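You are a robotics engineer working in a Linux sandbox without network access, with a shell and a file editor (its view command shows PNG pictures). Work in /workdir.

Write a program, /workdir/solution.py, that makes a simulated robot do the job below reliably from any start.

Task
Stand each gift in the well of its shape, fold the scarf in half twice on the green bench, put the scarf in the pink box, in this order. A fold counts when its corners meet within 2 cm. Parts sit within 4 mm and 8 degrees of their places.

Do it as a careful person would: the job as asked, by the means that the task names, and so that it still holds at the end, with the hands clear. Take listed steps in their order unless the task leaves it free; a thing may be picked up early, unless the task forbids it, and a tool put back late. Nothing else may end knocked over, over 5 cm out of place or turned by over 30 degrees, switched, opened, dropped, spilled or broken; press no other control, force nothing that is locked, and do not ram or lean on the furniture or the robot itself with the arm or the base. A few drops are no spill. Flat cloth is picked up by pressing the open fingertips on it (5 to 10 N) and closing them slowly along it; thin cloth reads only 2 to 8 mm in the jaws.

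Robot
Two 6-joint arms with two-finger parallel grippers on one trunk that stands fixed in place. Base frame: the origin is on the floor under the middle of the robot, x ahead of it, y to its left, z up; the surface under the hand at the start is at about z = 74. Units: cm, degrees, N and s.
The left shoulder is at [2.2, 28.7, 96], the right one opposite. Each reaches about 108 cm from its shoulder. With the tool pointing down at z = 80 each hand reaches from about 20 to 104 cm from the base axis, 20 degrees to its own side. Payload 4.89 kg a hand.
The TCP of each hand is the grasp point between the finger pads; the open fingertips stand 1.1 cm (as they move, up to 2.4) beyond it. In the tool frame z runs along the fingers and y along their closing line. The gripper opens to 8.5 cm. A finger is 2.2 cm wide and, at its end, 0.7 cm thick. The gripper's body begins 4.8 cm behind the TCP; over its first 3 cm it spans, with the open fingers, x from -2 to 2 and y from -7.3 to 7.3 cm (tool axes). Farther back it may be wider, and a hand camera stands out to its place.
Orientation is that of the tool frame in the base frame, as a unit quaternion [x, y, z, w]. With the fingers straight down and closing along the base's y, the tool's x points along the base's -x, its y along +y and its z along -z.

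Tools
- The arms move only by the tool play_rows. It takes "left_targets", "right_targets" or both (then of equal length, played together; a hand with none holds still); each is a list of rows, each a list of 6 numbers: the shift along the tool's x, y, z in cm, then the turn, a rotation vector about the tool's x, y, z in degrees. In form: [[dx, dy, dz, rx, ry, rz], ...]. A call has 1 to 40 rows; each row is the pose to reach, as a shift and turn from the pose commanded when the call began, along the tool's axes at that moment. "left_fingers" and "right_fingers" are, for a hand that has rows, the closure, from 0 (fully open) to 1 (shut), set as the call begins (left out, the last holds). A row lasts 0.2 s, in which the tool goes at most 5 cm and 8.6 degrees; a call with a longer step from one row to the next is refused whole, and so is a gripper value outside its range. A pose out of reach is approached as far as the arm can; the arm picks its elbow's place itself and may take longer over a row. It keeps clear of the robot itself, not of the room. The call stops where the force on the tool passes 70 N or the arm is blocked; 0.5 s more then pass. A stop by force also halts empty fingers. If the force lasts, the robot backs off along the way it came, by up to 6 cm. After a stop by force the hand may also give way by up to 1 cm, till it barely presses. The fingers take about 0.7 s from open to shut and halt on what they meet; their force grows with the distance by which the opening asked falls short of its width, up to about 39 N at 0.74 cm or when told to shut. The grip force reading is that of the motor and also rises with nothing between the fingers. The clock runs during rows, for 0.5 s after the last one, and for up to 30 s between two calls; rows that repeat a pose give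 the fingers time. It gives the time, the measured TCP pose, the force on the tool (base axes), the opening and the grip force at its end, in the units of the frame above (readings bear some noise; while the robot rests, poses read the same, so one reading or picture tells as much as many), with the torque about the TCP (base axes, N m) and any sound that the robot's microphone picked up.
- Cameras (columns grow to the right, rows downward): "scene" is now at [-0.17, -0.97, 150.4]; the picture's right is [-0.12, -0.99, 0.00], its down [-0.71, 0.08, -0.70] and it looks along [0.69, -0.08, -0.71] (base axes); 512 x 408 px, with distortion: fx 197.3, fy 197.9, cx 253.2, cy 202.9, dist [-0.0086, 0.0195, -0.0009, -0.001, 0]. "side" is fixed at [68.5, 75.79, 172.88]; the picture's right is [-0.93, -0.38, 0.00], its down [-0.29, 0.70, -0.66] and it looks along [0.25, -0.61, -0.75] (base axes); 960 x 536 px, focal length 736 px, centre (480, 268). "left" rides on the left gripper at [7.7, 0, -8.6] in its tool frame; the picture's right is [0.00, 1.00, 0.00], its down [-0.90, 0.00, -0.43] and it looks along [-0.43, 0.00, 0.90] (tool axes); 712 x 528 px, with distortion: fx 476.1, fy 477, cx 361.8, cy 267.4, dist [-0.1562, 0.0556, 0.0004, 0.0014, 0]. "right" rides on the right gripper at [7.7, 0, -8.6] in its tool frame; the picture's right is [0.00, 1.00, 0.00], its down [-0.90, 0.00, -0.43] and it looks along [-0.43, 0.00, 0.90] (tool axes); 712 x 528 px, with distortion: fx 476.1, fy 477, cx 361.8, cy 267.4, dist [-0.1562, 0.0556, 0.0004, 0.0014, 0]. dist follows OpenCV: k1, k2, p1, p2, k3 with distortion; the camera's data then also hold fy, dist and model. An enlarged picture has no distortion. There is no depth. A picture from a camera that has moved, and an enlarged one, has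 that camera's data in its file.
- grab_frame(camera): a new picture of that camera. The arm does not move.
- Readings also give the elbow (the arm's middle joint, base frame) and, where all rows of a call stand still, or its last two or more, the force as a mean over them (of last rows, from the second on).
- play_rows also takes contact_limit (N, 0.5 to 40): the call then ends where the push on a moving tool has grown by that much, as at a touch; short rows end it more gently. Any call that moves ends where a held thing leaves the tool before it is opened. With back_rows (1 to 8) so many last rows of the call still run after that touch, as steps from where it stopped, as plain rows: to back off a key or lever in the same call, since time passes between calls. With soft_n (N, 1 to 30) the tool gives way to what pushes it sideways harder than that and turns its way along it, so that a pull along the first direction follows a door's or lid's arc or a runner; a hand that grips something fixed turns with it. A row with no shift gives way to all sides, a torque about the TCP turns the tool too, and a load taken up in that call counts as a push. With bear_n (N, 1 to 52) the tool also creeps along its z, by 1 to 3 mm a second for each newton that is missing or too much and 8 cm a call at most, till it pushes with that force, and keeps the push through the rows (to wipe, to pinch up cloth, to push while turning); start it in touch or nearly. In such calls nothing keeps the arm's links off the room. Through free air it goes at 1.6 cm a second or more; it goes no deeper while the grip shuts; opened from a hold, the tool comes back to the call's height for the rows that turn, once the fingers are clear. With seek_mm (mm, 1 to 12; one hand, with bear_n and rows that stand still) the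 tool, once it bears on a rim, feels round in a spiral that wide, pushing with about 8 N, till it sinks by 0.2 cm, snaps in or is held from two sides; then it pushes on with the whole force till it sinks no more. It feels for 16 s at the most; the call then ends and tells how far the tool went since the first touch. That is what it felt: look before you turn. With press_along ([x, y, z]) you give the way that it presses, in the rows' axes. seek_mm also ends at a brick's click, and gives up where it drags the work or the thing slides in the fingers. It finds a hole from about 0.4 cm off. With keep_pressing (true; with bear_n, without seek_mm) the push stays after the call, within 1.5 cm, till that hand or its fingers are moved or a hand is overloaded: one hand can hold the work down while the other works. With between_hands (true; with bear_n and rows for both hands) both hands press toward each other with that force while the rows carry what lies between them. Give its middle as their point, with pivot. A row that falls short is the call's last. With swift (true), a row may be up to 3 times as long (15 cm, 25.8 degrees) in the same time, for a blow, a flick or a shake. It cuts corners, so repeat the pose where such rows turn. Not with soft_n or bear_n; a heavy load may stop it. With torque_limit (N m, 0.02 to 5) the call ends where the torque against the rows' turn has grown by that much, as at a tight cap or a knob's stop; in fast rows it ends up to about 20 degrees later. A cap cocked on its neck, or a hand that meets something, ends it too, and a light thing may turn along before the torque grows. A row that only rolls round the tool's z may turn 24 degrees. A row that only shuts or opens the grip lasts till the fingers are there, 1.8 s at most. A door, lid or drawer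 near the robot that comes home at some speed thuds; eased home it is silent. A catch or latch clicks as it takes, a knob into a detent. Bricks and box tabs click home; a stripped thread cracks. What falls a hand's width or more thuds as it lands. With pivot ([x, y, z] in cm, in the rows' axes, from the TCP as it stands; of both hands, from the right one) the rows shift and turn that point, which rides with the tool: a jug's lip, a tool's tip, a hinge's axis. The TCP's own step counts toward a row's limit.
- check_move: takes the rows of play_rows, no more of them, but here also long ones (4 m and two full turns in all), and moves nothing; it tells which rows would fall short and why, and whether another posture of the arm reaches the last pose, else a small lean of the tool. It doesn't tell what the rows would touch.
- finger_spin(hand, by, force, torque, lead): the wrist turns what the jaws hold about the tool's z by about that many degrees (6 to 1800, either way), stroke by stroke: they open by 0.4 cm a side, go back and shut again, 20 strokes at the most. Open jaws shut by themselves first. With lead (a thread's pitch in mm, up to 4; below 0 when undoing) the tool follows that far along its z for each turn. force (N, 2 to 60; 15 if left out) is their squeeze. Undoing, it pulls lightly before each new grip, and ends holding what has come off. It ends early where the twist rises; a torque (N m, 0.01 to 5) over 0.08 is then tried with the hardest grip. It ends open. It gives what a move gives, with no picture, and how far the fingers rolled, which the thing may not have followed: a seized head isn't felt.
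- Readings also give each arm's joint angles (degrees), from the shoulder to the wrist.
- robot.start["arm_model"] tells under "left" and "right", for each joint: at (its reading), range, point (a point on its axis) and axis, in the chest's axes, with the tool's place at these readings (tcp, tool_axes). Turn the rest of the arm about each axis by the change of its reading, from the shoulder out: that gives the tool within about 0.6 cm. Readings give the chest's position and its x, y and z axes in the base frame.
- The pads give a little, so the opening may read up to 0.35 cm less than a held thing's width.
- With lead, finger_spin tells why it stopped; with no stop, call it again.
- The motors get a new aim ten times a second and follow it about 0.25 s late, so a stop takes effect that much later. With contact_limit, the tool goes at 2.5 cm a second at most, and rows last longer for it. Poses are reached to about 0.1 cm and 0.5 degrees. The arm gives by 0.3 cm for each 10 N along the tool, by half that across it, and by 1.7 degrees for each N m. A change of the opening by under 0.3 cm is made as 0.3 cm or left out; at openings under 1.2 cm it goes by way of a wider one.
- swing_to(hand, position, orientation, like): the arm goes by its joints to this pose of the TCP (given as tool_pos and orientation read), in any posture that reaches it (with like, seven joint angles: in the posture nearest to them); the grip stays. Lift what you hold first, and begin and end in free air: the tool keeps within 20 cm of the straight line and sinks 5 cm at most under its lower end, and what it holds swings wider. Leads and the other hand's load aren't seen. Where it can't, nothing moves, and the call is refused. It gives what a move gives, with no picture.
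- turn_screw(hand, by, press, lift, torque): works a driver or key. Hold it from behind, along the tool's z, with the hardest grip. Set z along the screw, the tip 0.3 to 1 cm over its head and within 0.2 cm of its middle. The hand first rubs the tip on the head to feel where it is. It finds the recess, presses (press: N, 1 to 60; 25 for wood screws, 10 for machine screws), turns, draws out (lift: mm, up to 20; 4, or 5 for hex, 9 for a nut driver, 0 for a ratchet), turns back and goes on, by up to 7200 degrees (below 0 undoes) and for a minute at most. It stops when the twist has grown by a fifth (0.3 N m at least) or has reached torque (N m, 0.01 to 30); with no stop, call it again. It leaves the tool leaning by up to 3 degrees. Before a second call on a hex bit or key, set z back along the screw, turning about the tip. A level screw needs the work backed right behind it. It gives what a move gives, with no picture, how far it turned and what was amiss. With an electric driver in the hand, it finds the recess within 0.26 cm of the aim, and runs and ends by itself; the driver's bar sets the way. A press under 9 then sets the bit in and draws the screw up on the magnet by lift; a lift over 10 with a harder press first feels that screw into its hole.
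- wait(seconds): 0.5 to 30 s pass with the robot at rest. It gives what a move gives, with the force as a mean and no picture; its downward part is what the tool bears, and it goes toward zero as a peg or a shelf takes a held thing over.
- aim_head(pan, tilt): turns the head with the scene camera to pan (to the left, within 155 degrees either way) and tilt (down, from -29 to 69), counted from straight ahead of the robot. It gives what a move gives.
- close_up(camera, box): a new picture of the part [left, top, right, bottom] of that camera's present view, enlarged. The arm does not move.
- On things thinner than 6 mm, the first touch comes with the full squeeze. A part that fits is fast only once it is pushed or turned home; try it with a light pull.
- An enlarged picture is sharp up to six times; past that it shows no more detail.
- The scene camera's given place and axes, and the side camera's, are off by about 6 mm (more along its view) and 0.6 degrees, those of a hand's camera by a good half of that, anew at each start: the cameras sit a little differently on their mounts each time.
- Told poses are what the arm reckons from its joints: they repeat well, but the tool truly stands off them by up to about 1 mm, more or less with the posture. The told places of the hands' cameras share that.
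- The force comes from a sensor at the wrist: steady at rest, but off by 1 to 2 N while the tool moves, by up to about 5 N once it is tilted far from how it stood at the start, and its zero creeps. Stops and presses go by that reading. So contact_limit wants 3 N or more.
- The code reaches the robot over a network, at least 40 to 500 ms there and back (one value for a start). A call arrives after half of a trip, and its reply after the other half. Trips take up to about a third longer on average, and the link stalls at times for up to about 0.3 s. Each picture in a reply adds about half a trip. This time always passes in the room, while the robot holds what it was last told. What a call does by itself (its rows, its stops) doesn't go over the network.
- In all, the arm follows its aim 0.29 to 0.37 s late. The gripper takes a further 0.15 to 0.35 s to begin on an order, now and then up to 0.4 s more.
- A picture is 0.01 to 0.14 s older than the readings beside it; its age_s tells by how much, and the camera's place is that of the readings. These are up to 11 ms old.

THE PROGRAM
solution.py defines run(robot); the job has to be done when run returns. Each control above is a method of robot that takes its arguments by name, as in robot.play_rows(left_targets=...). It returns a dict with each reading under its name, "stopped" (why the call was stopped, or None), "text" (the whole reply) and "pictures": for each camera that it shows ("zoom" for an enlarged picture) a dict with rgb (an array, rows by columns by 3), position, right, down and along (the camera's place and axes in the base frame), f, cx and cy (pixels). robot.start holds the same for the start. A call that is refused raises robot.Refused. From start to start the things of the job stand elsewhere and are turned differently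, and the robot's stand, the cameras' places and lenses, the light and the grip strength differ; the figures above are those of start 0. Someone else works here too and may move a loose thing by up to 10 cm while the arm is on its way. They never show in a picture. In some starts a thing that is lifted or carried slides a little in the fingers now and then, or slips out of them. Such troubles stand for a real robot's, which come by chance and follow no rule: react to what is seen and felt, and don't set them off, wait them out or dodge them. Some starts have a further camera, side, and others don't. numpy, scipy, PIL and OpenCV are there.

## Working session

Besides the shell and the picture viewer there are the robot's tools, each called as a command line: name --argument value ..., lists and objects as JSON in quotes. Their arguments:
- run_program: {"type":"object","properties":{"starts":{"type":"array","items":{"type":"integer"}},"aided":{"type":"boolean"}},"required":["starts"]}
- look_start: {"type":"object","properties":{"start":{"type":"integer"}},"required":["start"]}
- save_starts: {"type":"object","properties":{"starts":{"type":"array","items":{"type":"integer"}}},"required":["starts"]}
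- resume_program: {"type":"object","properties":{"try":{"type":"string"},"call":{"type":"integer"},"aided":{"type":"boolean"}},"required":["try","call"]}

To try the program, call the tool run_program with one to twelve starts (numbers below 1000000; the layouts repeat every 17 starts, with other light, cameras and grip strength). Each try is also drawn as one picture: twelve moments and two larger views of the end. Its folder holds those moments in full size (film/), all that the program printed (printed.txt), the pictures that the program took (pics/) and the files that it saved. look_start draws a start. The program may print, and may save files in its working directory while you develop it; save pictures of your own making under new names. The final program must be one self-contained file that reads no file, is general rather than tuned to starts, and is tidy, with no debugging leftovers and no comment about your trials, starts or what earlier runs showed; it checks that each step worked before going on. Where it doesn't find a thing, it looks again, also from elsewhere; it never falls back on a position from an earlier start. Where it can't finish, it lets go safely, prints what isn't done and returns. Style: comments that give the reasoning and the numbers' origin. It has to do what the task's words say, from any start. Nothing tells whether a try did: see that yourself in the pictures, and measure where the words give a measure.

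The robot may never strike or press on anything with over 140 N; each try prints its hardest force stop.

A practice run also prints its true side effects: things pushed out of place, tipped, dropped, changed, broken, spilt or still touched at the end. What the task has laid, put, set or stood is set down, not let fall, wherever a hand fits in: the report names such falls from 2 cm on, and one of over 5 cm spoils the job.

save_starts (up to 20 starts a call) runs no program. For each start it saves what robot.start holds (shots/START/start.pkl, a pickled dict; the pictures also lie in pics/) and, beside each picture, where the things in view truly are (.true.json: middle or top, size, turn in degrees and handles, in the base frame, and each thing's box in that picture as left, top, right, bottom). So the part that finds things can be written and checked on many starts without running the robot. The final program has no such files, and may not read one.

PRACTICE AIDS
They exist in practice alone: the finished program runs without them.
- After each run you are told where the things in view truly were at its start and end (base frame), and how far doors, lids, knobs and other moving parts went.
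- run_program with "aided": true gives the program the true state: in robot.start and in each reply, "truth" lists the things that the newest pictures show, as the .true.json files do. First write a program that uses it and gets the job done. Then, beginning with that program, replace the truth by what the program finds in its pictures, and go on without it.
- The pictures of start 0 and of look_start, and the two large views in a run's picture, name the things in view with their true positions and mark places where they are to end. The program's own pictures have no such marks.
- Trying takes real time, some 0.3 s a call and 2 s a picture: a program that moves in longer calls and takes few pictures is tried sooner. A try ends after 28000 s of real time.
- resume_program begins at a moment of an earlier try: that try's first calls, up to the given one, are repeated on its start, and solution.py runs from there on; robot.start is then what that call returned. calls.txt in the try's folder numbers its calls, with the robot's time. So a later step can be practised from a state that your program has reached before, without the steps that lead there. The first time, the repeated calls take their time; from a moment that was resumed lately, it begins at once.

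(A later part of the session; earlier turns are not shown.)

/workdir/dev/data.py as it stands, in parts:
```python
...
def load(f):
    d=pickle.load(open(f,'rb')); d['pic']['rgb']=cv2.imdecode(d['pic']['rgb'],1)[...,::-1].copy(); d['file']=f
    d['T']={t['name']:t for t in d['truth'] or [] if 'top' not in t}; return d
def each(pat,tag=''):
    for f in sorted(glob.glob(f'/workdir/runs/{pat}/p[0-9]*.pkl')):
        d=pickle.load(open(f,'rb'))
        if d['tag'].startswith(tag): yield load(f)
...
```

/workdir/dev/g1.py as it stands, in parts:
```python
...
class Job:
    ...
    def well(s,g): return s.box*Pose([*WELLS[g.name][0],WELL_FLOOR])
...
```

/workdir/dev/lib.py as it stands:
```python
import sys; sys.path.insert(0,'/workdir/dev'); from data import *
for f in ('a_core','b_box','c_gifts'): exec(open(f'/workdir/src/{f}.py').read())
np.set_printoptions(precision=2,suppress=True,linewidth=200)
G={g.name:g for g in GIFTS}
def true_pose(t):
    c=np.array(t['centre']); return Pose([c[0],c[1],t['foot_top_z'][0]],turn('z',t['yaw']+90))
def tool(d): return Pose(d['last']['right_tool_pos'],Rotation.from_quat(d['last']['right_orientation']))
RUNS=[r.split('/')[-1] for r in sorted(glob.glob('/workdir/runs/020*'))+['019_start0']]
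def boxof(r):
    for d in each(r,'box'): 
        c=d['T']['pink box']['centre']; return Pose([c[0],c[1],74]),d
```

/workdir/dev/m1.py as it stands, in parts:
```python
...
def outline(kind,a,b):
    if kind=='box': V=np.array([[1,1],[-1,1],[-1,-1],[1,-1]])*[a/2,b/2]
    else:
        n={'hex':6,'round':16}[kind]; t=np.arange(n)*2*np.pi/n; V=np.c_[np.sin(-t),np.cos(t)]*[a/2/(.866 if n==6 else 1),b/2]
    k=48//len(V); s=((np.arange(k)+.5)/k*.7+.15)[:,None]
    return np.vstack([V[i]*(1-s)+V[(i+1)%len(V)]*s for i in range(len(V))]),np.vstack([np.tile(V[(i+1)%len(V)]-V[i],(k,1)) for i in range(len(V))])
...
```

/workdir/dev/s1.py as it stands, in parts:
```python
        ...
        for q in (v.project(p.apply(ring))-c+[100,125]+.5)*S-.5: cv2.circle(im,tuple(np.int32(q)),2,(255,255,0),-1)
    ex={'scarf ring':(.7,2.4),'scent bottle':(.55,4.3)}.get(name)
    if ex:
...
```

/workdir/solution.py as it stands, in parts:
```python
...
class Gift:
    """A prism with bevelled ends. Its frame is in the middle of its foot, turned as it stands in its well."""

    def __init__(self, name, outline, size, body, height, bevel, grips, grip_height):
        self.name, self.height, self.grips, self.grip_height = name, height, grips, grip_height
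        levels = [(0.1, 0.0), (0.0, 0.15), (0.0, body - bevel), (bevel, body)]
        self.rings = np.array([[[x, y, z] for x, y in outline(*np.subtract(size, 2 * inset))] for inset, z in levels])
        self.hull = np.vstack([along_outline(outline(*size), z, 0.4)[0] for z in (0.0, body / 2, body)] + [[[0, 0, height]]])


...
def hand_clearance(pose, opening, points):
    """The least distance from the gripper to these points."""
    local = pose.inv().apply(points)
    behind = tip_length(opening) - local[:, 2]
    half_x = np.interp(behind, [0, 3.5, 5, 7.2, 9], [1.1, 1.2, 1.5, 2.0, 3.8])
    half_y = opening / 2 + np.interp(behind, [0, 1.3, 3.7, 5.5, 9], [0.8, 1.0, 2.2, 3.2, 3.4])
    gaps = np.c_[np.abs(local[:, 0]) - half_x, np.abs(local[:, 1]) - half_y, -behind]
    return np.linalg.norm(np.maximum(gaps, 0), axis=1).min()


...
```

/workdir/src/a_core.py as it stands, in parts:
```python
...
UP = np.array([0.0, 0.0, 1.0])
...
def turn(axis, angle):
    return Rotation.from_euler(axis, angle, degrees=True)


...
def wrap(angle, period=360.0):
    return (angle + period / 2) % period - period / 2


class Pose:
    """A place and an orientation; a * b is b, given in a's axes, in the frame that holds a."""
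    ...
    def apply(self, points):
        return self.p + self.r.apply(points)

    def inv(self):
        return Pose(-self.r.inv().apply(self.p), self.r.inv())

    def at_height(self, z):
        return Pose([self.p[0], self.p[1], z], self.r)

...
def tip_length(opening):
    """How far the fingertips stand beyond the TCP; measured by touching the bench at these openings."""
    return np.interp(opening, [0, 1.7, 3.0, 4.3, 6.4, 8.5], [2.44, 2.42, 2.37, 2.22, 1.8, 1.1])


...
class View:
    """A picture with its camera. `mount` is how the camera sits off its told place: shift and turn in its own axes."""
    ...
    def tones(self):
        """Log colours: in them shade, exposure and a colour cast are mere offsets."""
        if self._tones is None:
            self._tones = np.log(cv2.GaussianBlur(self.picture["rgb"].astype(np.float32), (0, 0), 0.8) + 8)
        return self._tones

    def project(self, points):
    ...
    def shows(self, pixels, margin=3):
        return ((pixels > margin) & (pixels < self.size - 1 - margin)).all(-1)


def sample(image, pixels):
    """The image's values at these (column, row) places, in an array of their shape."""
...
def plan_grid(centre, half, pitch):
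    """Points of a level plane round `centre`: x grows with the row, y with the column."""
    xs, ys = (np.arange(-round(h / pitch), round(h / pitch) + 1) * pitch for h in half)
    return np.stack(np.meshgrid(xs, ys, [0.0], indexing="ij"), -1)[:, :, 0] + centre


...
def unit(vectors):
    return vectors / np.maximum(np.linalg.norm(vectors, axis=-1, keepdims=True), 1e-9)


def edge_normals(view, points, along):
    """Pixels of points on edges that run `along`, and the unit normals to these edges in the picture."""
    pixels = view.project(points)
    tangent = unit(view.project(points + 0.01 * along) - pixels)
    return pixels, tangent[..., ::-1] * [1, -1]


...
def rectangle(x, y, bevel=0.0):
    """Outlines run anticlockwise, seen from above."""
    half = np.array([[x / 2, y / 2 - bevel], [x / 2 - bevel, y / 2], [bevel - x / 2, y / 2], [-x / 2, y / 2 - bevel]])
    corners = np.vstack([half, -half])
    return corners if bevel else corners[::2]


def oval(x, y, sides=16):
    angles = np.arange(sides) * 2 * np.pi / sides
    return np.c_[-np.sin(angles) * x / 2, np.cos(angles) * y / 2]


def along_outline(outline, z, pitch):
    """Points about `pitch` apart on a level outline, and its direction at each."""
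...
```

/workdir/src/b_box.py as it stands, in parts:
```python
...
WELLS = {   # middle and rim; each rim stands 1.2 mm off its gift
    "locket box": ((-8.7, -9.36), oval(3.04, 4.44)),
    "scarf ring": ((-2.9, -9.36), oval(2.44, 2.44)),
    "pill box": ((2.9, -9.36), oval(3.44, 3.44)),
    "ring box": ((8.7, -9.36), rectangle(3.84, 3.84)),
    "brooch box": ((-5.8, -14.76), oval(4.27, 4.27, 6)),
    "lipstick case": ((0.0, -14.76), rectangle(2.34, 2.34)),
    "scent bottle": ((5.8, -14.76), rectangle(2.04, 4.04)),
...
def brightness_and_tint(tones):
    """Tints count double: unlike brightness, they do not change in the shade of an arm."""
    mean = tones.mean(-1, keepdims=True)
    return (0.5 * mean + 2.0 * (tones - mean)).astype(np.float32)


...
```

View /workdir/v/a.png

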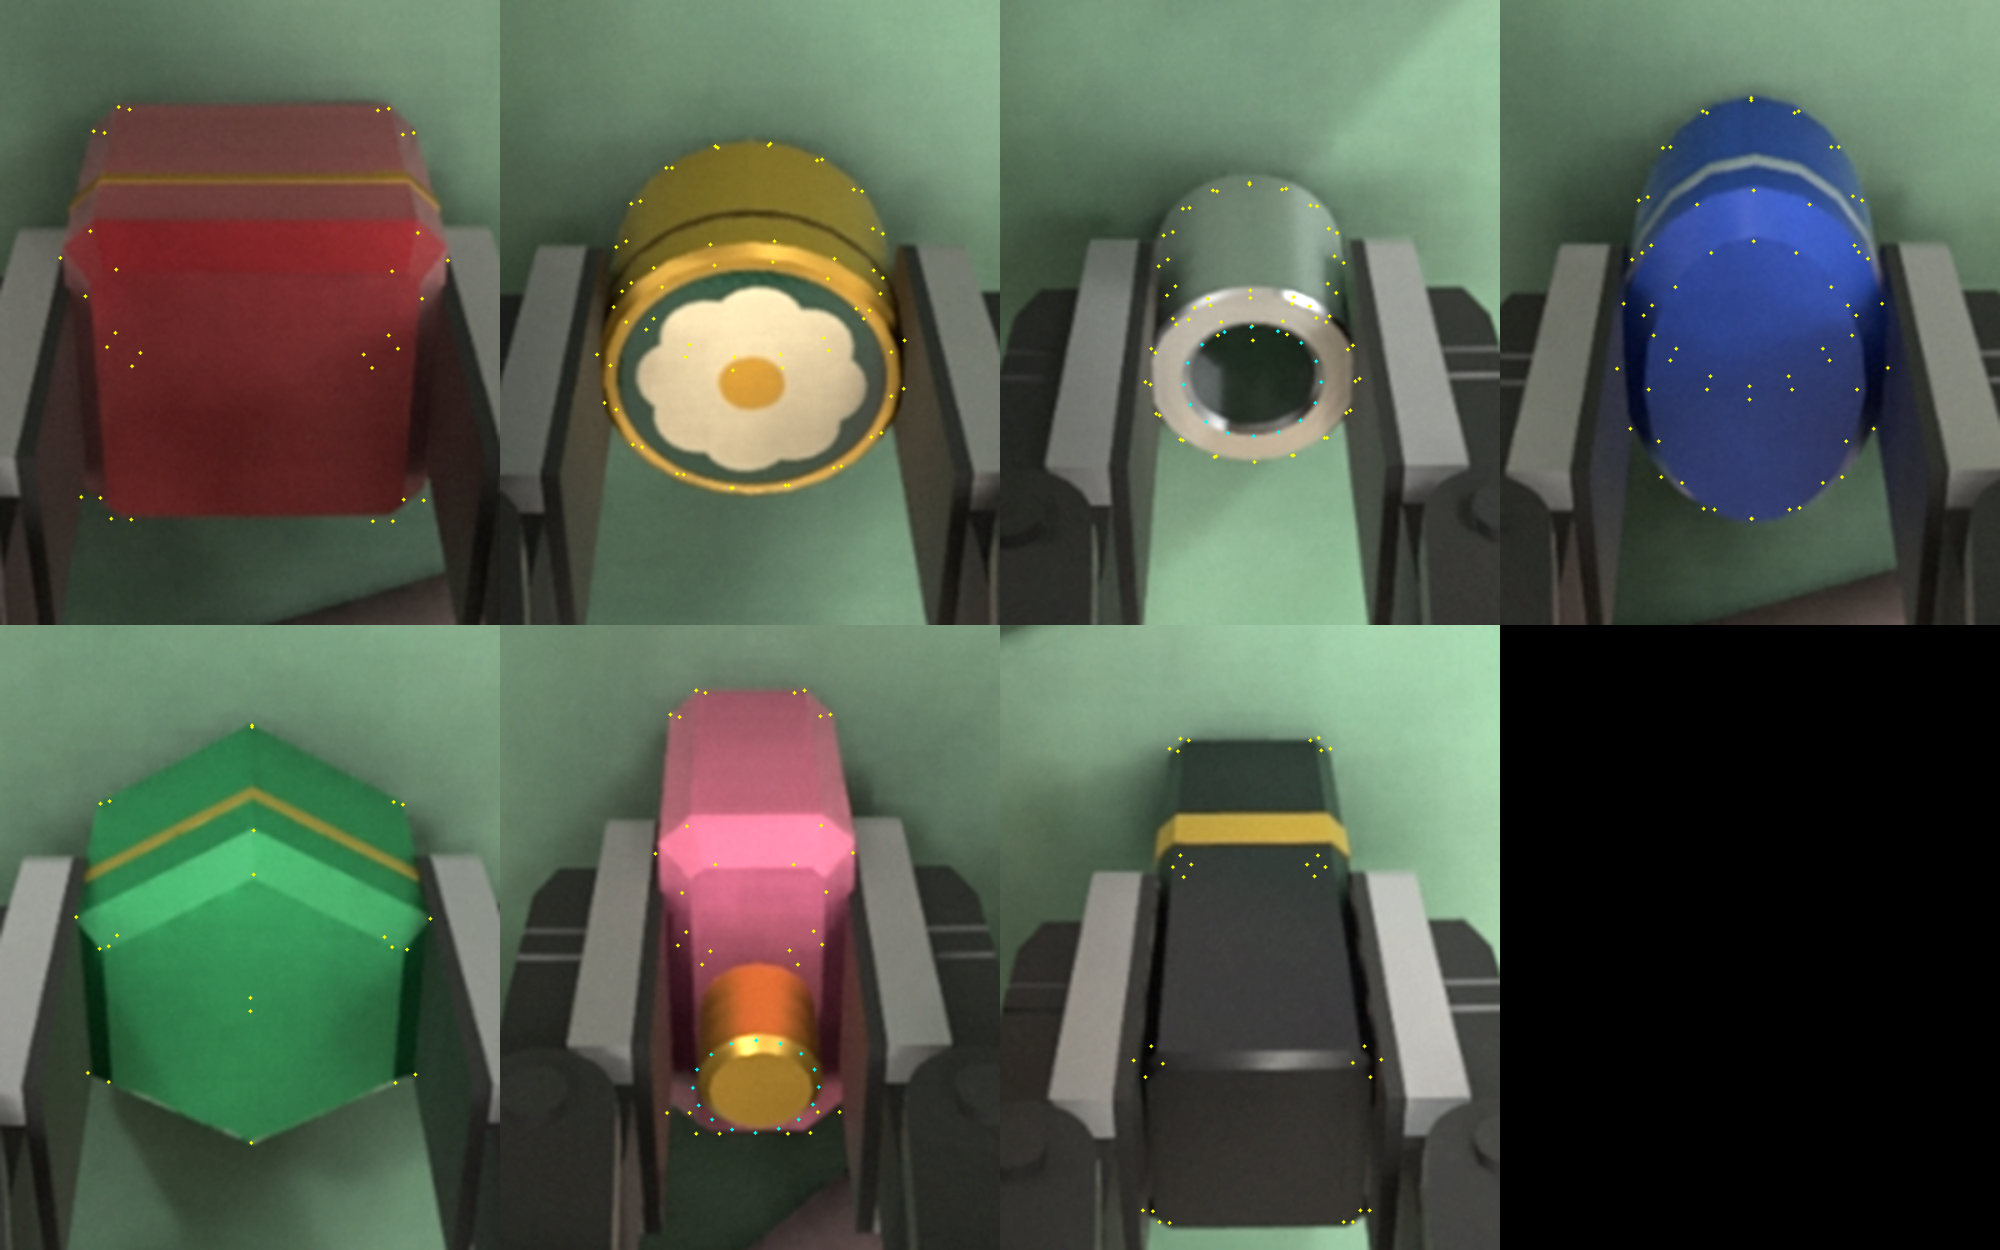

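```bash
cd /workdir && cat > src/c_gifts.py <<'E'


# ---------------------------------------------------------------- the gifts

class Gift:
    """A prism with bevelled ends. Its frame is in the middle of its foot, turned as it stands in its well."""

    def __init__(self, name, outline, size, body, bevel, period, grips, grip_height=1.3, circle=None):
        self.name, self.period, self.grips, self.grip_height = name, period, grips, grip_height
        self.height = circle[1] if circle else body
        levels = [(0.1, 0.0), (0.0, 0.15), (0.0, body - bevel), (bevel, body)]
        self.rings = np.array([[[x, y, z] for x, y in outline(*np.subtract(size, 2 * inset))] for inset, z in levels])
        self.circle = np.c_[oval(circle[0], circle[0]), [circle[1]] * 16] if circle else np.zeros((0, 3))
        self.hull = np.vstack([along_outline(outline(*size), z, 0.4)[0] for z in (0.0, body / 2, body)] + [self.circle])
        self.middle = np.array([0.0, 0.0, body / 2])

    def edges(self, pose, view):
        """Points on the edges that this view shows, and the edges' directions."""
        corners = pose.apply(self.rings.reshape(-1, 3))
        contour = corners[cv2.convexHull(view.project(corners).astype(np.float32), returnPoints=False)[:, 0]]
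        shoulder, up = pose.apply(self.rings[2]), pose.r.apply(UP)
        lines = [np.stack([loop, np.roll(loop, -1, 0)], 1) for loop in (contour, shoulder, pose.apply(self.circle))]
        facing = (np.cross(lines[1][:, 1] - shoulder, up) * (view.origin - shoulder)).sum(1) > 0
        lines = np.vstack([lines[0], lines[1][facing], lines[2][:len(lines[2]) * int(up @ (view.origin - pose.p) > 0)]])
        steps = lines[:, 1] - lines[:, 0]
        ends = np.cumsum(np.linalg.norm(np.cross(steps, unit(view.origin - pose.p)), axis=1))
        place = np.interp((np.arange(70) + 0.5) / 70 * ends[-1], np.r_[0, ends], np.arange(len(ends) + 1))
        line = place.astype(int)
        return lines[line, 0] + steps[line] * (place - line)[:, None], unit(steps[line])


ANY_WAY = range(0, 180, 15)
GIFTS = [   # period: the turn after which it looks the same; grips: (width, directions in which the jaws may close)
    Gift("ring box", lambda x, y: rectangle(x, y, 0.3), (3.6, 3.6), 3.0, 0.25, 90, [(3.6, (0, 90))]),
    Gift("pill box", oval, (3.2, 3.2), 2.4, 0.15, 0, [(3.2, ANY_WAY)]),
    Gift("scarf ring", oval, (2.2, 2.2), 2.4, 0.05, 0, [(2.2, ANY_WAY)], circle=(1.36, 2.4)),
    Gift("locket box", oval, (2.8, 4.2), 2.6, 0.35, 180, [(2.8, (0,)), (4.2, (90,))]),
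    Gift("brooch box", lambda x, y: oval(x, y, 6), (4.0, 4.0), 2.7, 0.3, 60, [(3.46, (0, 60, 120))]),
    Gift("scent bottle", lambda x, y: rectangle(x, y, 0.3), (1.8, 3.8), 3.25, 0.25, 180, [(1.8, (0,)), (3.8, (90,))],
         circle=(1.1, 4.3)),
    Gift("lipstick case", lambda x, y: rectangle(x, y, 0.15), (2.1, 2.1), 6.4, 0.1, 90, [(2.1, (0, 90))], 3.3),
]


def edge_support(view, points, along, shifts, slack):
    """For each shift of these edges: how much of them lies on steps in tone, from 0 to 1."""
    normals = edge_normals(view, points, along)[1]
    normals *= max(1.3, slack * view.focal[0] / np.linalg.norm(points[0] - view.origin))
    pixels = view.project(points + shifts[:, None])
    steps = np.linalg.norm(sample(view.tones, pixels + normals) - sample(view.tones, pixels - normals), axis=-1)
    return (steps / (steps + 0.15) * view.shows(pixels)).mean(1)     # 0.15 is some five times the grain


def fit_gift(view, gift, pose, ways, axis, swing):
    """Searches from coarse to fine for the pose in which the gift's edges lie best on the picture's.

    It is shifted by up to each of `ways` and turned by up to `swing` about `axis`. Returns the pose and its support.
    """
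    ways, turn_step = np.array(ways, float), 10.0
    count = max(2, round(np.linalg.norm(ways, axis=1).max() / 0.15))
    for _ in range(3):
        shifts = np.array(list(itertools.product(np.linspace(-1, 1, 2 * count + 1), repeat=len(ways)))) @ ways
        middle, best = pose.apply(gift.middle), (-1.0, None)
        for angle in np.arange(-round(swing / turn_step), round(swing / turn_step) + 1) * turn_step:
            turned = Pose(middle, Rotation.from_rotvec(angle * np.array(axis), degrees=True) * pose.r) * Pose(-gift.middle)
            support = edge_support(view, *gift.edges(turned, view), shifts, 0.6 * np.linalg.norm(ways, axis=1).max() / count)
            if support.max() > best[0]:
                best = (support.max(), turned + shifts[support.argmax()])
        pose, ways, count = best[1], ways / count, 3
        swing, turn_step = min(swing, turn_step * 0.67), turn_step / 3
    return pose, best[0]


def hand_clearance(pose, opening, points):
    """The least distance from the gripper to these points."""
    local = pose.inv().apply(points)
    behind = tip_length(opening) - local[:, 2]
    half_x = np.interp(behind, [0, 3.5, 5, 7.2, 9], [1.1, 1.2, 1.5, 2.0, 3.8])
    half_y = opening / 2 + np.interp(behind, [0, 1.3, 3.7, 5.5, 9], [0.8, 1.0, 2.2, 3.2, 3.4])
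    gaps = np.c_[np.abs(local[:, 0]) - half_x, np.abs(local[:, 1]) - half_y, -behind]
    return np.linalg.norm(np.maximum(gaps, 0), axis=1).min()
E
cd dev && cat > s2.py <<'E'
from lib import *
import time
rng=np.random.default_rng(0)
for name,g in G.items():
  out=[]
  for r in RUNS:
    for d in list(each(r,'hover '+name))[-1:]:
        v=View(d['pic'],d['mount']); p=true_pose(d['T'][name]).at_height(d['bench'])
        p0=Pose(p.p+[*rng.uniform(-.7,.7,2),0],turn('z',rng.uniform(0,360)))
        t=time.time(); q,s=fit_gift(v,g,p0,[[1,0,0],[0,1,0]],UP,g.period/2); t=time.time()-t
        e=tool(d).r.inv().apply(q.p-p.p)
        gr=[x for x in each(r,'gripped '+name)][0]; v2=View(gr['pic'],gr['mount']); T=tool(gr); p2=true_pose(gr['T'][name]).at_height(d['bench'])
        q2,s2=fit_gift(v2,g,p2,[[.5,0,0],[0,.5,0]],UP,10); e2=T.r.inv().apply(q2.p-p2.p)
        print(name,r,e[:2],round(wrap(q.yaw-p.yaw,g.period or 1e-9),1),'s %.2f t %.2f'%(s,t),'| gripped',e2[:2],'%.2f'%s2, T.inv().apply(q2.p))
E
python3 s2.py
```

```text
ring box 020_start109 [0.11 0.02] -0.1 s 0.71 t 0.04 | gripped [0.12 0.05] 0.67 [0.17 0.04 3.74]
ring box 020_start1201 [ 0.07 -0.1 ] -0.1 s 0.72 t 0.03 | gripped [ 0.09 -0.07] 0.61 [ 0.14 -0.01  3.57]
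ring box 020_start20 [0.21 0.08] 0.0 s 0.67 t 0.03 | gripped [0.1  0.09] 0.59 [0.55 0.06 3.79]
ring box 020_start38 [0.06 0.03] 0.7 s 0.69 t 0.03 | gripped [0.09 0.02] 0.60 [0.09 0.04 3.56]
ring box 020_start6 [-0.02 -0.1 ] 0.9 s 0.69 t 0.03 | gripped [-0.1  -0.06] 0.58 [0.35 0.   3.84]
ring box 020_start8 [ 0.09 -0.1 ] -0.3 s 0.68 t 0.03 | gripped [ 0.09 -0.07] 0.61 [ 0.03 -0.02  3.57]
ring box 019_start0 [ 0.03 -0.03] 1.2 s 0.68 t 0.03 | gripped [0.02 0.02] 0.64 [0.02 0.02 4.01]
pill box 020_start109 [0.05 0.02] -0.0 s 0.74 t 0.01 | gripped [0.07 0.  ] 0.75 [0.08 0.03 3.77]
pill box 020_start1201 [0.06 0.  ] 0.0 s 0.74 t 0.01 | gripped [ 0.11 -0.03] 0.73 [ 0.1  -0.04  3.67]
pill box 020_start20 [0.09 0.05] 0.0 s 0.74 t 0.01 | gripped [0.11 0.02] 0.76 [0.09 0.02 3.61]
pill box 020_start38 [ 0.01 -0.06] 0.0 s 0.74 t 0.01 | gripped [ 0.02 -0.02] 0.73 [-0.05 -0.03  3.68]
pill box 020_start6 [-0.03 -0.14] 0.0 s 0.75 t 0.01 | gripped [-0.   -0.17] 0.77 [ 0.02 -0.06  3.73]
pill box 020_start8 [ 0.02 -0.01] 0.0 s 0.74 t 0.01 | gripped [ 0.04 -0.05] 0.74 [0.01 0.03 3.69]
pill box 019_start0 [-0.04 -0.01] 0.0 s 0.70 t 0.01 | gripped [-0.   -0.02] 0.72 [-0.05 -0.01  3.98]
scarf ring 020_start109 [0.09 0.02] 0.0 s 0.75 t 0.01 | gripped [0.05 0.06] 0.74 [-0.01  0.05  3.94]
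scarf ring 020_start1201 [ 0.17 -0.03] -0.0 s 0.73 t 0.01 | gripped [ 0.15 -0.01] 0.74 [ 0.13 -0.01  3.75]
scarf ring 020_start20 [0.17 0.01] -0.0 s 0.78 t 0.01 | gripped [0.15 0.08] 0.70 [0.1  0.08 3.63]
scarf ring 020_start38 [0.07 0.04] -0.0 s 0.74 t 0.01 | gripped [ 0.08 -0.05] 0.71 [-0.03 -0.05  3.7 ]
scarf ring 020_start6 [-0.03 -0.12] -0.0 s 0.75 t 0.01 | gripped [-0.   -0.15] 0.69 [-0.13 -0.05  3.82]
scarf ring 020_start8 [0.12 0.  ] 0.0 s 0.75 t 0.01 | gripped [ 0.07 -0.04] 0.72 [ 0.05 -0.    3.76]
scarf ring 019_start0 [0.08 0.02] -0.0 s 0.71 t 0.01 | gripped [ 0.08 -0.01] 0.71 [ 0.06 -0.01  4.08]
locket box 020_start109 [ 0.1  -0.08] 0.8 s 0.72 t 0.04 | gripped [ 0.06 -0.02] 0.71 [ 0.04 -0.02  3.83]
locket box 020_start1201 [ 0.04 -0.04] -1.4 s 0.71 t 0.04 | gripped [ 0.02 -0.09] 0.70 [-0.05 -0.07  3.79]
locket box 020_start20 [0.15 0.12] -0.3 s 0.74 t 0.05 | gripped [0.12 0.05] 0.75 [0.14 0.06 3.7 ]
locket box 020_start38 [ 0.08 -0.08] 1.0 s 0.71 t 0.04 | gripped [0.05 0.02] 0.71 [ 0.04 -0.    3.68]
locket box 020_start6 [-0.   -0.16] 0.2 s 0.73 t 0.04 | gripped [-0.03 -0.09] 0.70 [ 0.04 -0.06  3.74]
locket box 020_start8 [ 0.15 -0.05] -0.2 s 0.74 t 0.04 | gripped [0.12 0.01] 0.73 [0.15 0.05 3.67]
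locket box 019_start0 [0.02 0.05] 2.4 s 0.73 t 0.04 | gripped [0.01 0.04] 0.69 [0.02 0.03 4.13]
brooch box 020_start109 [0.05 0.04] 0.6 s 0.73 t 0.02 | gripped [0.13 0.02] 0.78 [0.02 0.02 3.75]
brooch box 020_start1201 [ 0.1 -0. ] 1.2 s 0.66 t 0.02 | gripped [ 0.06 -0.04] 0.69 [ 0.06 -0.02  3.64]
brooch box 020_start20 [0.14 0.07] -0.0 s 0.73 t 0.02 | gripped [0.14 0.05] 0.76 [0.22 0.01 3.61]
brooch box 020_start38 [-0.02 -0.06] 0.0 s 0.68 t 0.02 | gripped [0. 0.] 0.73 [-0.08 -0.02  3.56]
brooch box 020_start6 [ 0.05 -0.12] 0.5 s 0.74 t 0.02 | gripped [ 0.04 -0.15] 0.77 [-0.01 -0.07  3.75]
brooch box 020_start8 [ 0.01 -0.07] 0.5 s 0.70 t 0.02 | gripped [ 0.04 -0.  ] 0.71 [ 0.1  -0.03  3.68]
brooch box 019_start0 [-0.02 -0.04] -0.4 s 0.72 t 0.02 | gripped [-0.03 -0.03] 0.76 [-0.1  -0.03  4.  ]
scent bottle 020_start109 [0.02 0.06] 0.3 s 0.75 t 0.04 | gripped [0.1  0.16] 0.71 [-0.03  0.1   3.86]
scent bottle 020_start1201 [ 0.11 -0.02] -0.7 s 0.75 t 0.04 | gripped [ 0.15 -0.14] 0.68 [ 0.16 -0.16  3.7 ]
scent bottle 020_start20 [ 0.11 -0.07] 0.1 s 0.76 t 0.04 | gripped [ 0.18 -0.05] 0.67 [ 0.12 -0.01  3.8 ]
scent bottle 020_start38 [ 0.08 -0.06] 1.1 s 0.76 t 0.04 | gripped [0.08 0.05] 0.68 [ 0.11 -0.03  3.64]
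scent bottle 020_start6 [ 0.21 -0.05] 0.6 s 0.74 t 0.04 | gripped [ 0.25 -0.07] 0.66 [0.29 0.03 3.76]
scent bottle 020_start8 [ 0.08 -0.06] 0.0 s 0.75 t 0.04 | gripped [ 0.08 -0.02] 0.67 [ 0.04 -0.01  3.7 ]
scent bottle 019_start0 [ 0.08 -0.02] 0.3 s 0.70 t 0.04 | gripped [0.06 0.01] 0.67 [0.26 0.02 4.15]
lipstick case 020_start109 [0.06 0.12] -0.0 s 0.81 t 0.02 | gripped [0.03 0.1 ] 0.75 [0.   0.04 5.85]
lipstick case 020_start1201 [0.05 0.04] 1.1 s 0.79 t 0.03 | gripped [0.02 0.  ] 0.73 [-0.02  0.02  5.74]
lipstick case 020_start20 [0.09 0.03] -0.3 s 0.81 t 0.02 | gripped [0.13 0.09] 0.74 [0.01 0.04 5.77]
lipstick case 020_start38 [-0.01 -0.05] -0.2 s 0.76 t 0.02 | gripped [-0.05  0.02] 0.72 [-0.1  -0.01  5.71]
lipstick case 020_start6 [ 0.13 -0.06] -0.6 s 0.82 t 0.03 | gripped [ 0.07 -0.07] 0.70 [ 0.19 -0.01  5.82]
lipstick case 020_start8 [ 0.08 -0.02] -0.1 s 0.80 t 0.02 | gripped [ 0.06 -0.07] 0.69 [ 0.02 -0.02  5.71]
lipstick case 019_start0 [ 0.03 -0.04] 0.5 s 0.75 t 0.02 | gripped [ 0.05 -0.01] 0.69 [0.09 0.   5.69]
```

```bash
cd /workdir/dev && cat > s3.py <<'E'
from lib import *
import time
def colour(view,g,pose,bench):
    corners=view.project(pose.apply(g.hull)); mid=corners.mean(0)
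    px=np.vstack([mid+(corners-mid)*s for s in (.5,.8)])
    t=sample(view.tones,px)-bench
    return np.median(np.c_[t[:,0]-t[:,1],t[:,2]-t[:,1],t.mean(1)],0)
for name,g in G.items():
  for r in RUNS:
    for d in list(each(r,'survey')):
        if name not in d['T']: continue
        v=View(d['pic'],d['mount']); p=true_pose(d['T'][name]).at_height(d['bench'])
        px=v.project(p.apply(g.hull))
        if not v.shows(px).all() or px[:,1].max()>340: continue
        ring=sample(v.tones,v.project(p.p+np.c_[oval(9,9,40),np.zeros(40)])); green=ring[:,1]-ring[:,0]; ring=ring[(green>np.percentile(green,30))]
        bench=np.median(ring,0)
        sc=[fit_gift(v,h,Pose(p.p),[[1.2,0,0],[0,1.2,0]],UP,h.period/2)[1] for h in GIFTS]
        print(name[:8].ljust(8),r[4:].ljust(9),np.array(sc),'OK ' if GIFTS[np.argmax(sc)] is g else 'BAD',colour(v,g,p,bench))
E
python3 s3.py
```

```text
ring box start109  [0.71 0.49 0.44 0.57 0.62 0.5  0.45] OK  [ 1.13  0.22 -0.37]
ring box start1201 [0.72 0.52 0.5  0.61 0.64 0.53 0.55] OK  [ 1.08  0.2  -0.35]
ring box start20   [0.71 0.5  0.51 0.59 0.63 0.52 0.52] OK  [ 1.12  0.22 -0.34]
ring box start38   [0.69 0.48 0.44 0.54 0.61 0.44 0.47] OK  [ 1.12  0.22 -0.34]
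ring box start6    [0.75 0.54 0.54 0.63 0.68 0.58 0.58] OK  [ 1.12  0.2  -0.39]
ring box start8    [0.69 0.5  0.45 0.56 0.61 0.47 0.5 ] OK  [ 1.07  0.2  -0.41]
ring box start0    [0.73 0.54 0.5  0.58 0.63 0.53 0.51] OK  [ 1.1   0.2  -0.32]
pill box start109  [0.48 0.82 0.6  0.7  0.62 0.57 0.71] OK  [0.2  0.06 0.64]
pill box start1201 [0.52 0.83 0.62 0.7  0.61 0.58 0.7 ] OK  [0.23 0.03 0.69]
pill box start20   [0.46 0.81 0.59 0.67 0.58 0.57 0.66] OK  [0.13 0.11 0.46]
pill box start38   [0.47 0.88 0.5  0.68 0.6  0.47 0.68] OK  [0.2  0.18 0.92]
pill box start6    [0.5  0.84 0.61 0.69 0.59 0.59 0.53] OK  [0.17 0.07 0.57]
pill box start8    [0.49 0.79 0.54 0.65 0.58 0.53 0.65] OK  [0.15 0.15 0.51]
pill box start0    [0.46 0.81 0.6  0.66 0.58 0.57 0.64] OK  [0.23 0.03 0.56]
scarf ri start109  [0.4  0.51 0.91 0.55 0.43 0.57 0.61] OK  [ 0.15  0.11 -0.14]
scarf ri start1201 [0.43 0.51 0.89 0.57 0.46 0.56 0.58] OK  [0.17 0.16 0.23]
scarf ri start38   [0.35 0.47 0.79 0.47 0.4  0.51 0.5 ] OK  [ 0.17  0.12 -0.18]
scarf ri start6    [0.42 0.49 0.89 0.54 0.42 0.55 0.54] OK  [ 0.16  0.11 -0.01]
scarf ri start8    [0.44 0.48 0.78 0.46 0.41 0.58 0.44] OK  [ 0.15  0.15 -0.08]
scarf ri start8    [0.41 0.38 0.71 0.43 0.36 0.5  0.38] OK  [0.16 0.12 0.02]
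scarf ri start0    [0.4  0.48 0.82 0.52 0.44 0.66 0.51] OK  [ 0.16  0.14 -0.09]
scarf ri start0    [0.31 0.39 0.73 0.39 0.34 0.44 0.43] OK  [ 0.18  0.13 -0.13]
locket b start109  [0.53 0.67 0.61 0.76 0.57 0.61 0.63] OK  [0.1  0.52 0.28]
locket b start109  [0.54 0.63 0.47 0.75 0.64 0.57 0.52] OK  [-0.16  0.88 -0.15]
locket b start1201 [0.51 0.59 0.47 0.71 0.56 0.56 0.46] OK  [-0.13  0.84 -0.2 ]
locket b start20   [0.56 0.7  0.55 0.75 0.71 0.6  0.65] OK  [0.05 0.58 0.13]
locket b start38   [0.56 0.67 0.55 0.77 0.64 0.63 0.49] OK  [0.06 0.54 0.26]
locket b start38   [0.49 0.6  0.49 0.74 0.57 0.57 0.47] OK  [-0.12  0.83 -0.08]
locket b start6    [0.52 0.67 0.54 0.81 0.63 0.6  0.69] OK  [0.06 0.58 0.31]
locket b start8    [0.58 0.67 0.54 0.76 0.7  0.63 0.41] OK  [ 0.06  0.53 -0.  ]
locket b start8    [0.51 0.61 0.52 0.75 0.59 0.57 0.5 ] OK  [-0.06  0.8  -0.08]
brooch b start1201 [0.62 0.74 0.59 0.69 0.72 0.53 0.59] BAD [-0.15 -0.07  0.3 ]
brooch b start1201 [0.52 0.58 0.47 0.58 0.7  0.46 0.48] OK  [-0.62 -0.27 -0.12]
brooch b start20   [0.5  0.52 0.4  0.52 0.65 0.41 0.45] OK  [-0.59 -0.28 -0.22]
brooch b start38   [0.58 0.71 0.5  0.67 0.7  0.5  0.58] BAD [-0.28 -0.15  0.12]
brooch b start6    [0.62 0.72 0.57 0.69 0.76 0.54 0.49] OK  [-0.2  -0.1   0.22]
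brooch b start6    [0.52 0.57 0.42 0.59 0.72 0.42 0.5 ] OK  [-0.56 -0.26 -0.13]
brooch b start8    [0.61 0.74 0.53 0.69 0.69 0.52 0.59] BAD [-0.11 -0.04  0.24]
brooch b start8    [0.52 0.55 0.46 0.57 0.69 0.46 0.39] OK  [-0.61 -0.27 -0.12]
brooch b start0    [0.56 0.61 0.46 0.62 0.7  0.46 0.5 ] OK  [-0.5  -0.23 -0.12]
scent bo start109  [0.51 0.62 0.64 0.67 0.58 0.77 0.63] OK  [0.76 0.28 0.19]
scent bo start1201 [0.56 0.56 0.6  0.63 0.61 0.72 0.48] OK  [ 0.72  0.29 -0.12]
scent bo start1201 [0.48 0.52 0.57 0.59 0.49 0.71 0.49] OK  [0.75 0.3  0.19]
scent bo start20   [0.5  0.52 0.69 0.6  0.48 0.72 0.56] OK  [0.23 0.25 0.57]
scent bo start38   [0.45 0.55 0.69 0.6  0.47 0.73 0.54] OK  [0.59 0.24 0.22]
scent bo start38   [0.44 0.55 0.57 0.62 0.49 0.72 0.47] OK  [0.76 0.28 0.07]
scent bo start6    [0.48 0.6  0.71 0.67 0.54 0.76 0.56] OK  [0.64 0.23 0.1 ]
scent bo start6    [0.5  0.48 0.64 0.56 0.48 0.77 0.55] OK  [0.8  0.33 0.2 ]
scent bo start8    [0.49 0.44 0.62 0.56 0.45 0.71 0.54] OK  [0.35 0.19 0.5 ]
scent bo start0    [0.51 0.49 0.6  0.59 0.46 0.75 0.58] OK  [0.75 0.33 0.22]
lipstick start1201 [0.54 0.57 0.66 0.69 0.53 0.65 0.76] OK  [ 0.16  0.14 -0.06]
lipstick start1201 [0.59 0.66 0.7  0.69 0.62 0.7  0.8 ] OK  [ 0.11  0.06 -1.04]
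lipstick start38   [0.57 0.67 0.53 0.72 0.6  0.51 0.72] OK  [ 0.09  0.04 -0.77]
lipstick start8    [0.5  0.59 0.54 0.63 0.51 0.55 0.7 ] OK  [ 0.2   0.17 -0.55]
lipstick start0    [0.42 0.61 0.58 0.64 0.5  0.54 0.69] OK  [0.14 0.14 0.43]
```

```bash
cd /workdir/dev && cat > s4.py <<'E'
from lib import *
import lib
def mk(kind):
  def es(view, points, along, shifts, slack):
    normals = edge_normals(view, points, along)[1]
    normals *= max(1.3, slack * view.focal[0] / np.linalg.norm(points[0] - view.origin))
    pixels = view.project(points + shifts[:, None])
    st=lambda n,o=0: np.linalg.norm(sample(view.tones, pixels + n+o) - sample(view.tones, pixels - n+o), axis=-1)
    a=st(normals)
    if kind==0: s=a/(a+.15)
    if kind==1: b=st(normals[:,::-1]*[1,-1]); s=np.maximum(a-b,0)/(a+b+.1)
    if kind==2: b=st(normals[:,::-1]*[1,-1]); s=np.maximum(a-2*b,0)/(a+.06)
    if kind==3: b=st(normals[:,::-1]*[1,-1]); c=np.minimum(st(normals,2*normals),st(normals,-2*normals)); s=np.maximum(a-b-c,0)/(a+.06)
    if kind==4: b=st(normals[:,::-1]*[1,-1]); c=(st(normals,2*normals)+st(normals,-2*normals))/2; s=np.maximum(a-b-c,0)/(a+.06)
    return (s* view.shows(pixels)).mean(1)
  return es
data=[]
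for name,g in G.items():
  for r in RUNS:
    for d in list(each(r,'survey'))+list(each(r,'hover '+name))[-1:]:
        if name not in d['T']: continue
        v=View(d['pic'],d['mount']); p=true_pose(d['T'][name]).at_height(d['bench'])
        px=v.project(p.apply(g.hull))
        if not v.shows(px).all() or (px[:,1].max()>340 and d['tag']=='survey'): continue
        data.append((g,v,p,d['tag'][0]))
for kind in range(5):
  lib.edge_support=mk(kind); print('kind',kind)
  for tag in 'sh':
    res={}
    for g,v,p,t in data:
        if t!=tag: continue
        sc=np.array([fit_gift(v,h,Pose(p.p),[[1.2,0,0],[0,1.2,0]],UP,h.period/2)[1] for h in GIFTS]); i=GIFTS.index(g)
        res.setdefault(g.name,[]).append((sc[i],sc[i]-np.delete(sc,i).max()))
    print(' ',tag,' '.join('%s %.2f/%.2f'%(n[:6],*np.min(x,0)) for n,x in res.items()))
E
python3 s4.py
```

```text
kind 0
  s ring b 0.69/0.07 pill b 0.79/0.11 scarf  0.71/0.16 locket 0.71/0.05 brooch 0.65/-0.05 scent  0.71/0.03 lipsti 0.69/0.00
  h ring b 0.68/0.19 pill b 0.70/0.14 scarf  0.70/0.25 locket 0.71/0.19 brooch 0.65/0.17 scent  0.70/0.19 lipsti 0.75/0.22
kind 1
  s ring b 0.52/0.16 pill b 0.62/0.15 scarf  0.57/0.19 locket 0.51/0.13 brooch 0.47/0.03 scent  0.49/0.13 lipsti 0.50/0.07
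  h ring b 0.56/0.25 pill b 0.57/0.19 scarf  0.57/0.29 locket 0.54/0.20 brooch 0.52/0.23 scent  0.57/0.28 lipsti 0.64/0.29
kind 2
  s ring b 0.48/0.13 pill b 0.58/0.15 scarf  0.55/0.18 locket 0.47/0.14 brooch 0.44/0.07 scent  0.44/0.14 lipsti 0.47/0.05
  h ring b 0.55/0.26 pill b 0.57/0.23 scarf  0.54/0.28 locket 0.53/0.20 brooch 0.51/0.25 scent  0.56/0.29 lipsti 0.62/0.30
kind 3
  s ring b 0.31/-0.01 pill b 0.50/0.13 scarf  0.57/0.26 locket 0.36/0.01 brooch 0.26/-0.03 scent  0.36/0.04 lipsti 0.43/0.11
  h ring b 0.42/0.17 pill b 0.36/0.09 scarf  0.54/0.32 locket 0.39/0.15 brooch 0.44/0.24 scent  0.47/0.26 lipsti 0.59/0.28
kind 4
  s ring b 0.14/-0.02 pill b 0.41/0.11 scarf  0.40/0.21 locket 0.22/0.00 brooch 0.15/-0.02 scent  0.19/0.03 lipsti 0.27/0.01
  h ring b 0.29/0.15 pill b 0.21/0.09 scarf  0.32/0.17 locket 0.24/0.11 brooch 0.27/0.15 scent  0.30/0.18 lipsti 0.47/0.24
```

```bash
cd /workdir && python3 - <<'E'
s=open('src/c_gifts.py').read()
a=s.index('def edge_support'); b=s.index('def fit_gift')
s=s[:a]+'''def edge_support(view, points, along, shifts, slack):
    """For each shift of these edges: how much of them lies on steps in tone that run their way, from 0 to 1."""
    normals = edge_normals(view, points, along)[1]
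    normals *= max(1.3, slack * view.focal[0] / np.linalg.norm(points[0] - view.origin))
    pixels = view.project(points + shifts[:, None])
    across, lengthwise = (np.linalg.norm(sample(view.tones, pixels + way) - sample(view.tones, pixels - way), axis=-1)
                          for way in (normals, normals[:, ::-1] * [1, -1]))
    support = np.maximum(across - lengthwise, 0) / (across + lengthwise + 0.1)      # 0.1 is well over the grain
    return (support * view.shows(pixels)).mean(1)


'''+s[b:]
a=s.index('def hand_clearance')
s=s[:a]+'''def tint(tones):
    return tones[..., [0, 2]] - tones[..., [1]]


def tint_error(view, gift, pose, bench_tint):
    """How far the gift's tint is from its own, which glare may wash out by two thirds toward that of white."""
    outline = view.project(pose.apply(gift.hull))
    inside = outline.mean(0) + np.multiply.outer([0.5, 0.8], outline - outline.mean(0))
    seen = np.median(tint(sample(view.tones, inside)).reshape(-1, 2), 0) - bench_tint
    return min(np.linalg.norm(seen - WHITE - share * (gift.tint - WHITE)) for share in np.linspace(0.33, 1, 9))


def odd_spots(view, grid):
    """The places of a plan grid, 0.25 cm fine, where something of a gift's size stands out from its surroundings."""
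    pixels = view.project(grid)
    looks = sample(brightness_and_tint(view.tones), pixels)
    looks = np.clip((looks - np.median(looks, (0, 1))) * 50 + 128, 0, 255).astype(np.uint8)
    odd = np.linalg.norm(looks.astype(np.float32) - cv2.medianBlur(looks, 45), axis=-1) / 50
    odd = cv2.GaussianBlur(np.minimum(odd, 0.5), (0, 0), 3.5)
    peaks = (odd == cv2.dilate(odd, np.ones((15, 15)))) & (odd > 0.15)
    return grid[peaks & view.shows(pixels, 15) & (pixels[..., 1] < FINGER_ROW)]


'''+s[a:]
s=s.replace('''def __init__(self, name, outline, size, body, bevel, period, grips, grip_height=1.3, circle=None):
        self.name, self.period, self.grips, self.grip_height = name, period, grips, grip_height
''','''def __init__(self, name, colour, outline, size, body, bevel, period, grips, grip_height=1.2, circle=None):
        self.name, self.tint, self.period = name, np.array(colour), period
        self.grips, self.grip_height = grips, grip_height
''')
for n,t in {'ring box':'(1.1, 0.2)','pill box':'(0.25, -0.1)','scarf ring':'(0.15, 0.1)','locket box':'(-0.15, 0.9)','brooch box':'(-0.65, -0.3)','scent bottle':'(0.8, 0.3)','lipstick case':'(0.1, 0.05)'}.items():
    s=s.replace('Gift("%s", '%n,'Gift("%s", %s, '%(n,t))
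s=s.replace('ANY_WAY = ','WHITE = np.array([0.17, 0.14])     # tints are taken against the bench\'s\nFINGER_ROW = 340                    # from this row down, the fingers stand in a hand\'s picture\nANY_WAY = ')
open('src/c_gifts.py','w').write(s)
E
cd dev && cat > s5.py <<'E'
from lib import *
import time
for r in RUNS:
    box,d0=boxof(r)
    found=[]; t0=time.time(); n=0; T={}
    for d in each(r,'survey'):
        v=View(d['pic'],d['mount']); box=box.at_height(d['bench']); T.update(d['T'])
        grid=plan_grid(box.p+[-3,-10,2],(26,48),.25)
        strip=box.apply(along_outline(rectangle(27.5,39.7),0,1)[0]); px=v.project(strip); px=px[v.shows(px)&(px[:,1]<340)]
        bt=np.median(tint(sample(v.tones,px)),0)
        for s in odd_spots(v,grid):
            n+=1
            for g in GIFTS:
                p,sc=fit_gift(v,g,Pose(s).at_height(d['bench']),[[1.5,0,0],[0,1.5,0]],UP,g.period/2)
                e=tint_error(v,g,p,bt); found.append((sc-.5*max(0,e-.1),sc,e,g,p))
    print(r,n,'%.1fs'%(time.time()-t0)); got={}
    for s,sc,e,g,p in sorted(found,key=lambda f:-f[0]):
        if any(np.linalg.norm(p.p-q.p)<2.5 for q in got.values()): continue
        if g.name in got: 
            print('     spare',g.name,p.p,'%.2f'%s); break
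        got[g.name]=p
        err=np.linalg.norm(true_pose(T[g.name]).p[:2]-p.p[:2]) if g.name in T else 99
        print('  ',g.name,'%.2f %.2f %.2f err %.2f'%(s,sc,e,err))
E
python3 s5.py
```

```text
020_start109 15 4.9s
   scarf ring 0.75 0.75 0.01 err 0.11
   pill box 0.64 0.64 0.01 err 0.20
   lipstick case 0.62 0.62 0.05 err 0.14
   scent bottle 0.62 0.62 0.02 err 0.11
   locket box 0.57 0.57 0.03 err 0.08
   ring box 0.57 0.57 0.03 err 0.08
     spare ring box [ 73.38 -39.88  73.86] 0.45
020_start1201 27 8.1s
   scarf ring 0.75 0.75 0.05 err 0.16
   pill box 0.65 0.65 0.01 err 0.13
   lipstick case 0.62 0.62 0.08 err 0.11
   locket box 0.56 0.56 0.05 err 0.05
   scent bottle 0.56 0.56 0.03 err 0.08
   brooch box 0.55 0.55 0.02 err 0.07
   ring box 0.52 0.52 0.01 err 0.20
     spare ring box [ 73.4  -35.03  73.96] 0.43
020_start20 14 4.2s
   ring box 0.63 0.63 0.01 err 0.18
   pill box 0.62 0.62 0.10 err 0.14
   locket box 0.62 0.62 0.03 err 0.24
   scent bottle 0.56 0.60 0.18 err 0.20
   brooch box 0.54 0.54 0.01 err 0.19
   lipstick case 0.44 0.44 0.08 err 16.94
     spare lipstick case [ 61.48 -66.43  73.99] 0.39
020_start38 20 6.1s
   pill box 0.72 0.73 0.12 err 0.20
   scarf ring 0.65 0.65 0.04 err 0.05
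   locket box 0.59 0.59 0.01 err 0.15
   scent bottle 0.57 0.57 0.01 err 0.20
   ring box 0.55 0.55 0.02 err 0.17
   lipstick case 0.54 0.54 0.00 err 0.17
   brooch box 0.49 0.49 0.04 err 0.19
     spare lipstick case [ 72.65 -45.87  73.99] 0.43
020_start6 16 4.7s
   scarf ring 0.73 0.73 0.02 err 0.20
   pill box 0.65 0.65 0.03 err 0.05
   scent bottle 0.63 0.63 0.03 err 0.03
   locket box 0.61 0.61 0.08 err 0.22
   brooch box 0.61 0.61 0.01 err 0.15
   ring box 0.57 0.57 0.03 err 0.50
     spare ring box [ 78.43 -40.1   73.93] 0.44
020_start8 18 5.4s
   pill box 0.62 0.62 0.11 err 0.08
   locket box 0.61 0.61 0.01 err 0.12
   scent bottle 0.60 0.60 0.08 err 0.14
   scarf ring 0.59 0.59 0.03 err 0.14
   brooch box 0.58 0.58 0.01 err 0.15
   ring box 0.53 0.53 0.02 err 0.16
   lipstick case 0.52 0.52 0.04 err 0.10
     spare ring box [ 73.4  -54.98  74.02] 0.43
019_start0 16 4.8s
   scent bottle 0.67 0.67 0.07 err 0.03
   pill box 0.63 0.63 0.04 err 0.05
   scarf ring 0.61 0.61 0.02 err 0.13
   brooch box 0.59 0.59 0.04 err 0.02
   ring box 0.56 0.56 0.04 err 0.30
   lipstick case 0.50 0.50 0.09 err 0.10
     spare ring box [ 73.5  -34.93  73.98] 0.43
```

```bash
cd /workdir/dev && cat > s6.py <<'E'
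from lib import *
import json
im=np.full((700,1300,3),255,np.uint8); mind=[]
for k in range(17):
    T={}
    for f in glob.glob(f'/workdir/shots/{k}/pics/*.true.json'):
        j=json.load(open(f)); j=j if isinstance(j,list) else j.get('things',j)
        for t in j: T[t['name']]=t
    b=np.array(T['pink box']['centre'])
    P=lambda p:(int(650-(p[1]-b[1])*9),int(350-(p[0]-b[0])*9))
    pts=[]
    for i,n in enumerate(G):
        if n in T: cv2.circle(im,P(T[n]['centre']),12,tuple(int(c) for c in cv2.applyColorMap(np.uint8([[i*36]]),cv2.COLORMAP_JET)[0,0]),2); pts.append(T[n]['centre'][:2])
    pts=np.array(pts); D=np.linalg.norm(pts[:,None]-pts,axis=2)+np.eye(len(pts))*99
    c=np.array(T['scarf']['own_corners']); cv2.polylines(im,[np.int32([P(q) for q in c])],True,(150,0,150))
    print(k,b[:2],len(pts),'min dist %.1f'%D.min(),'scarf',c[:,:2].mean(0),'minx',c[:,0].min()-(b[0]-25.5),'y',c[:,1].min()-b[1]-18.35,c[:,1].max()-b[1]-18.35)
cv2.rectangle(im,P(b+[12.25,18.35,0]),P(b-[12.25,18.35,0]),(0,0,0)); cv2.line(im,P(b+[-25.5,65,0]),P(b+[-25.5,-70,0]),(0,0,0))
cv2.imwrite('/workdir/v/a.png',im)
E
python3 s6.py
```

```text
0 [ 84.  -18.5] 7 min dist 5.7 scarf [84.3  24.02] minx 7.299999999999997 y 6.049999999999997 42.449999999999996
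1 [ 84.  -18.5] 7 min dist 5.7 scarf [77.98 26.55] minx -0.7999999999999972 y 6.75 46.85
2 [ 84.  -38.5] 7 min dist 6.2 scarf [81.98  6.28] minx 3.200000000000003 y 6.449999999999999 46.550000000000004Traceback (most recent call last):
  File "/workdir/dev/s6.py", line 9, in <module>
    b=np.array(T['pink box']['centre'])
               ~~~~~~~~~~~~~^^^^^^^^^^
KeyError: 'centre'
```

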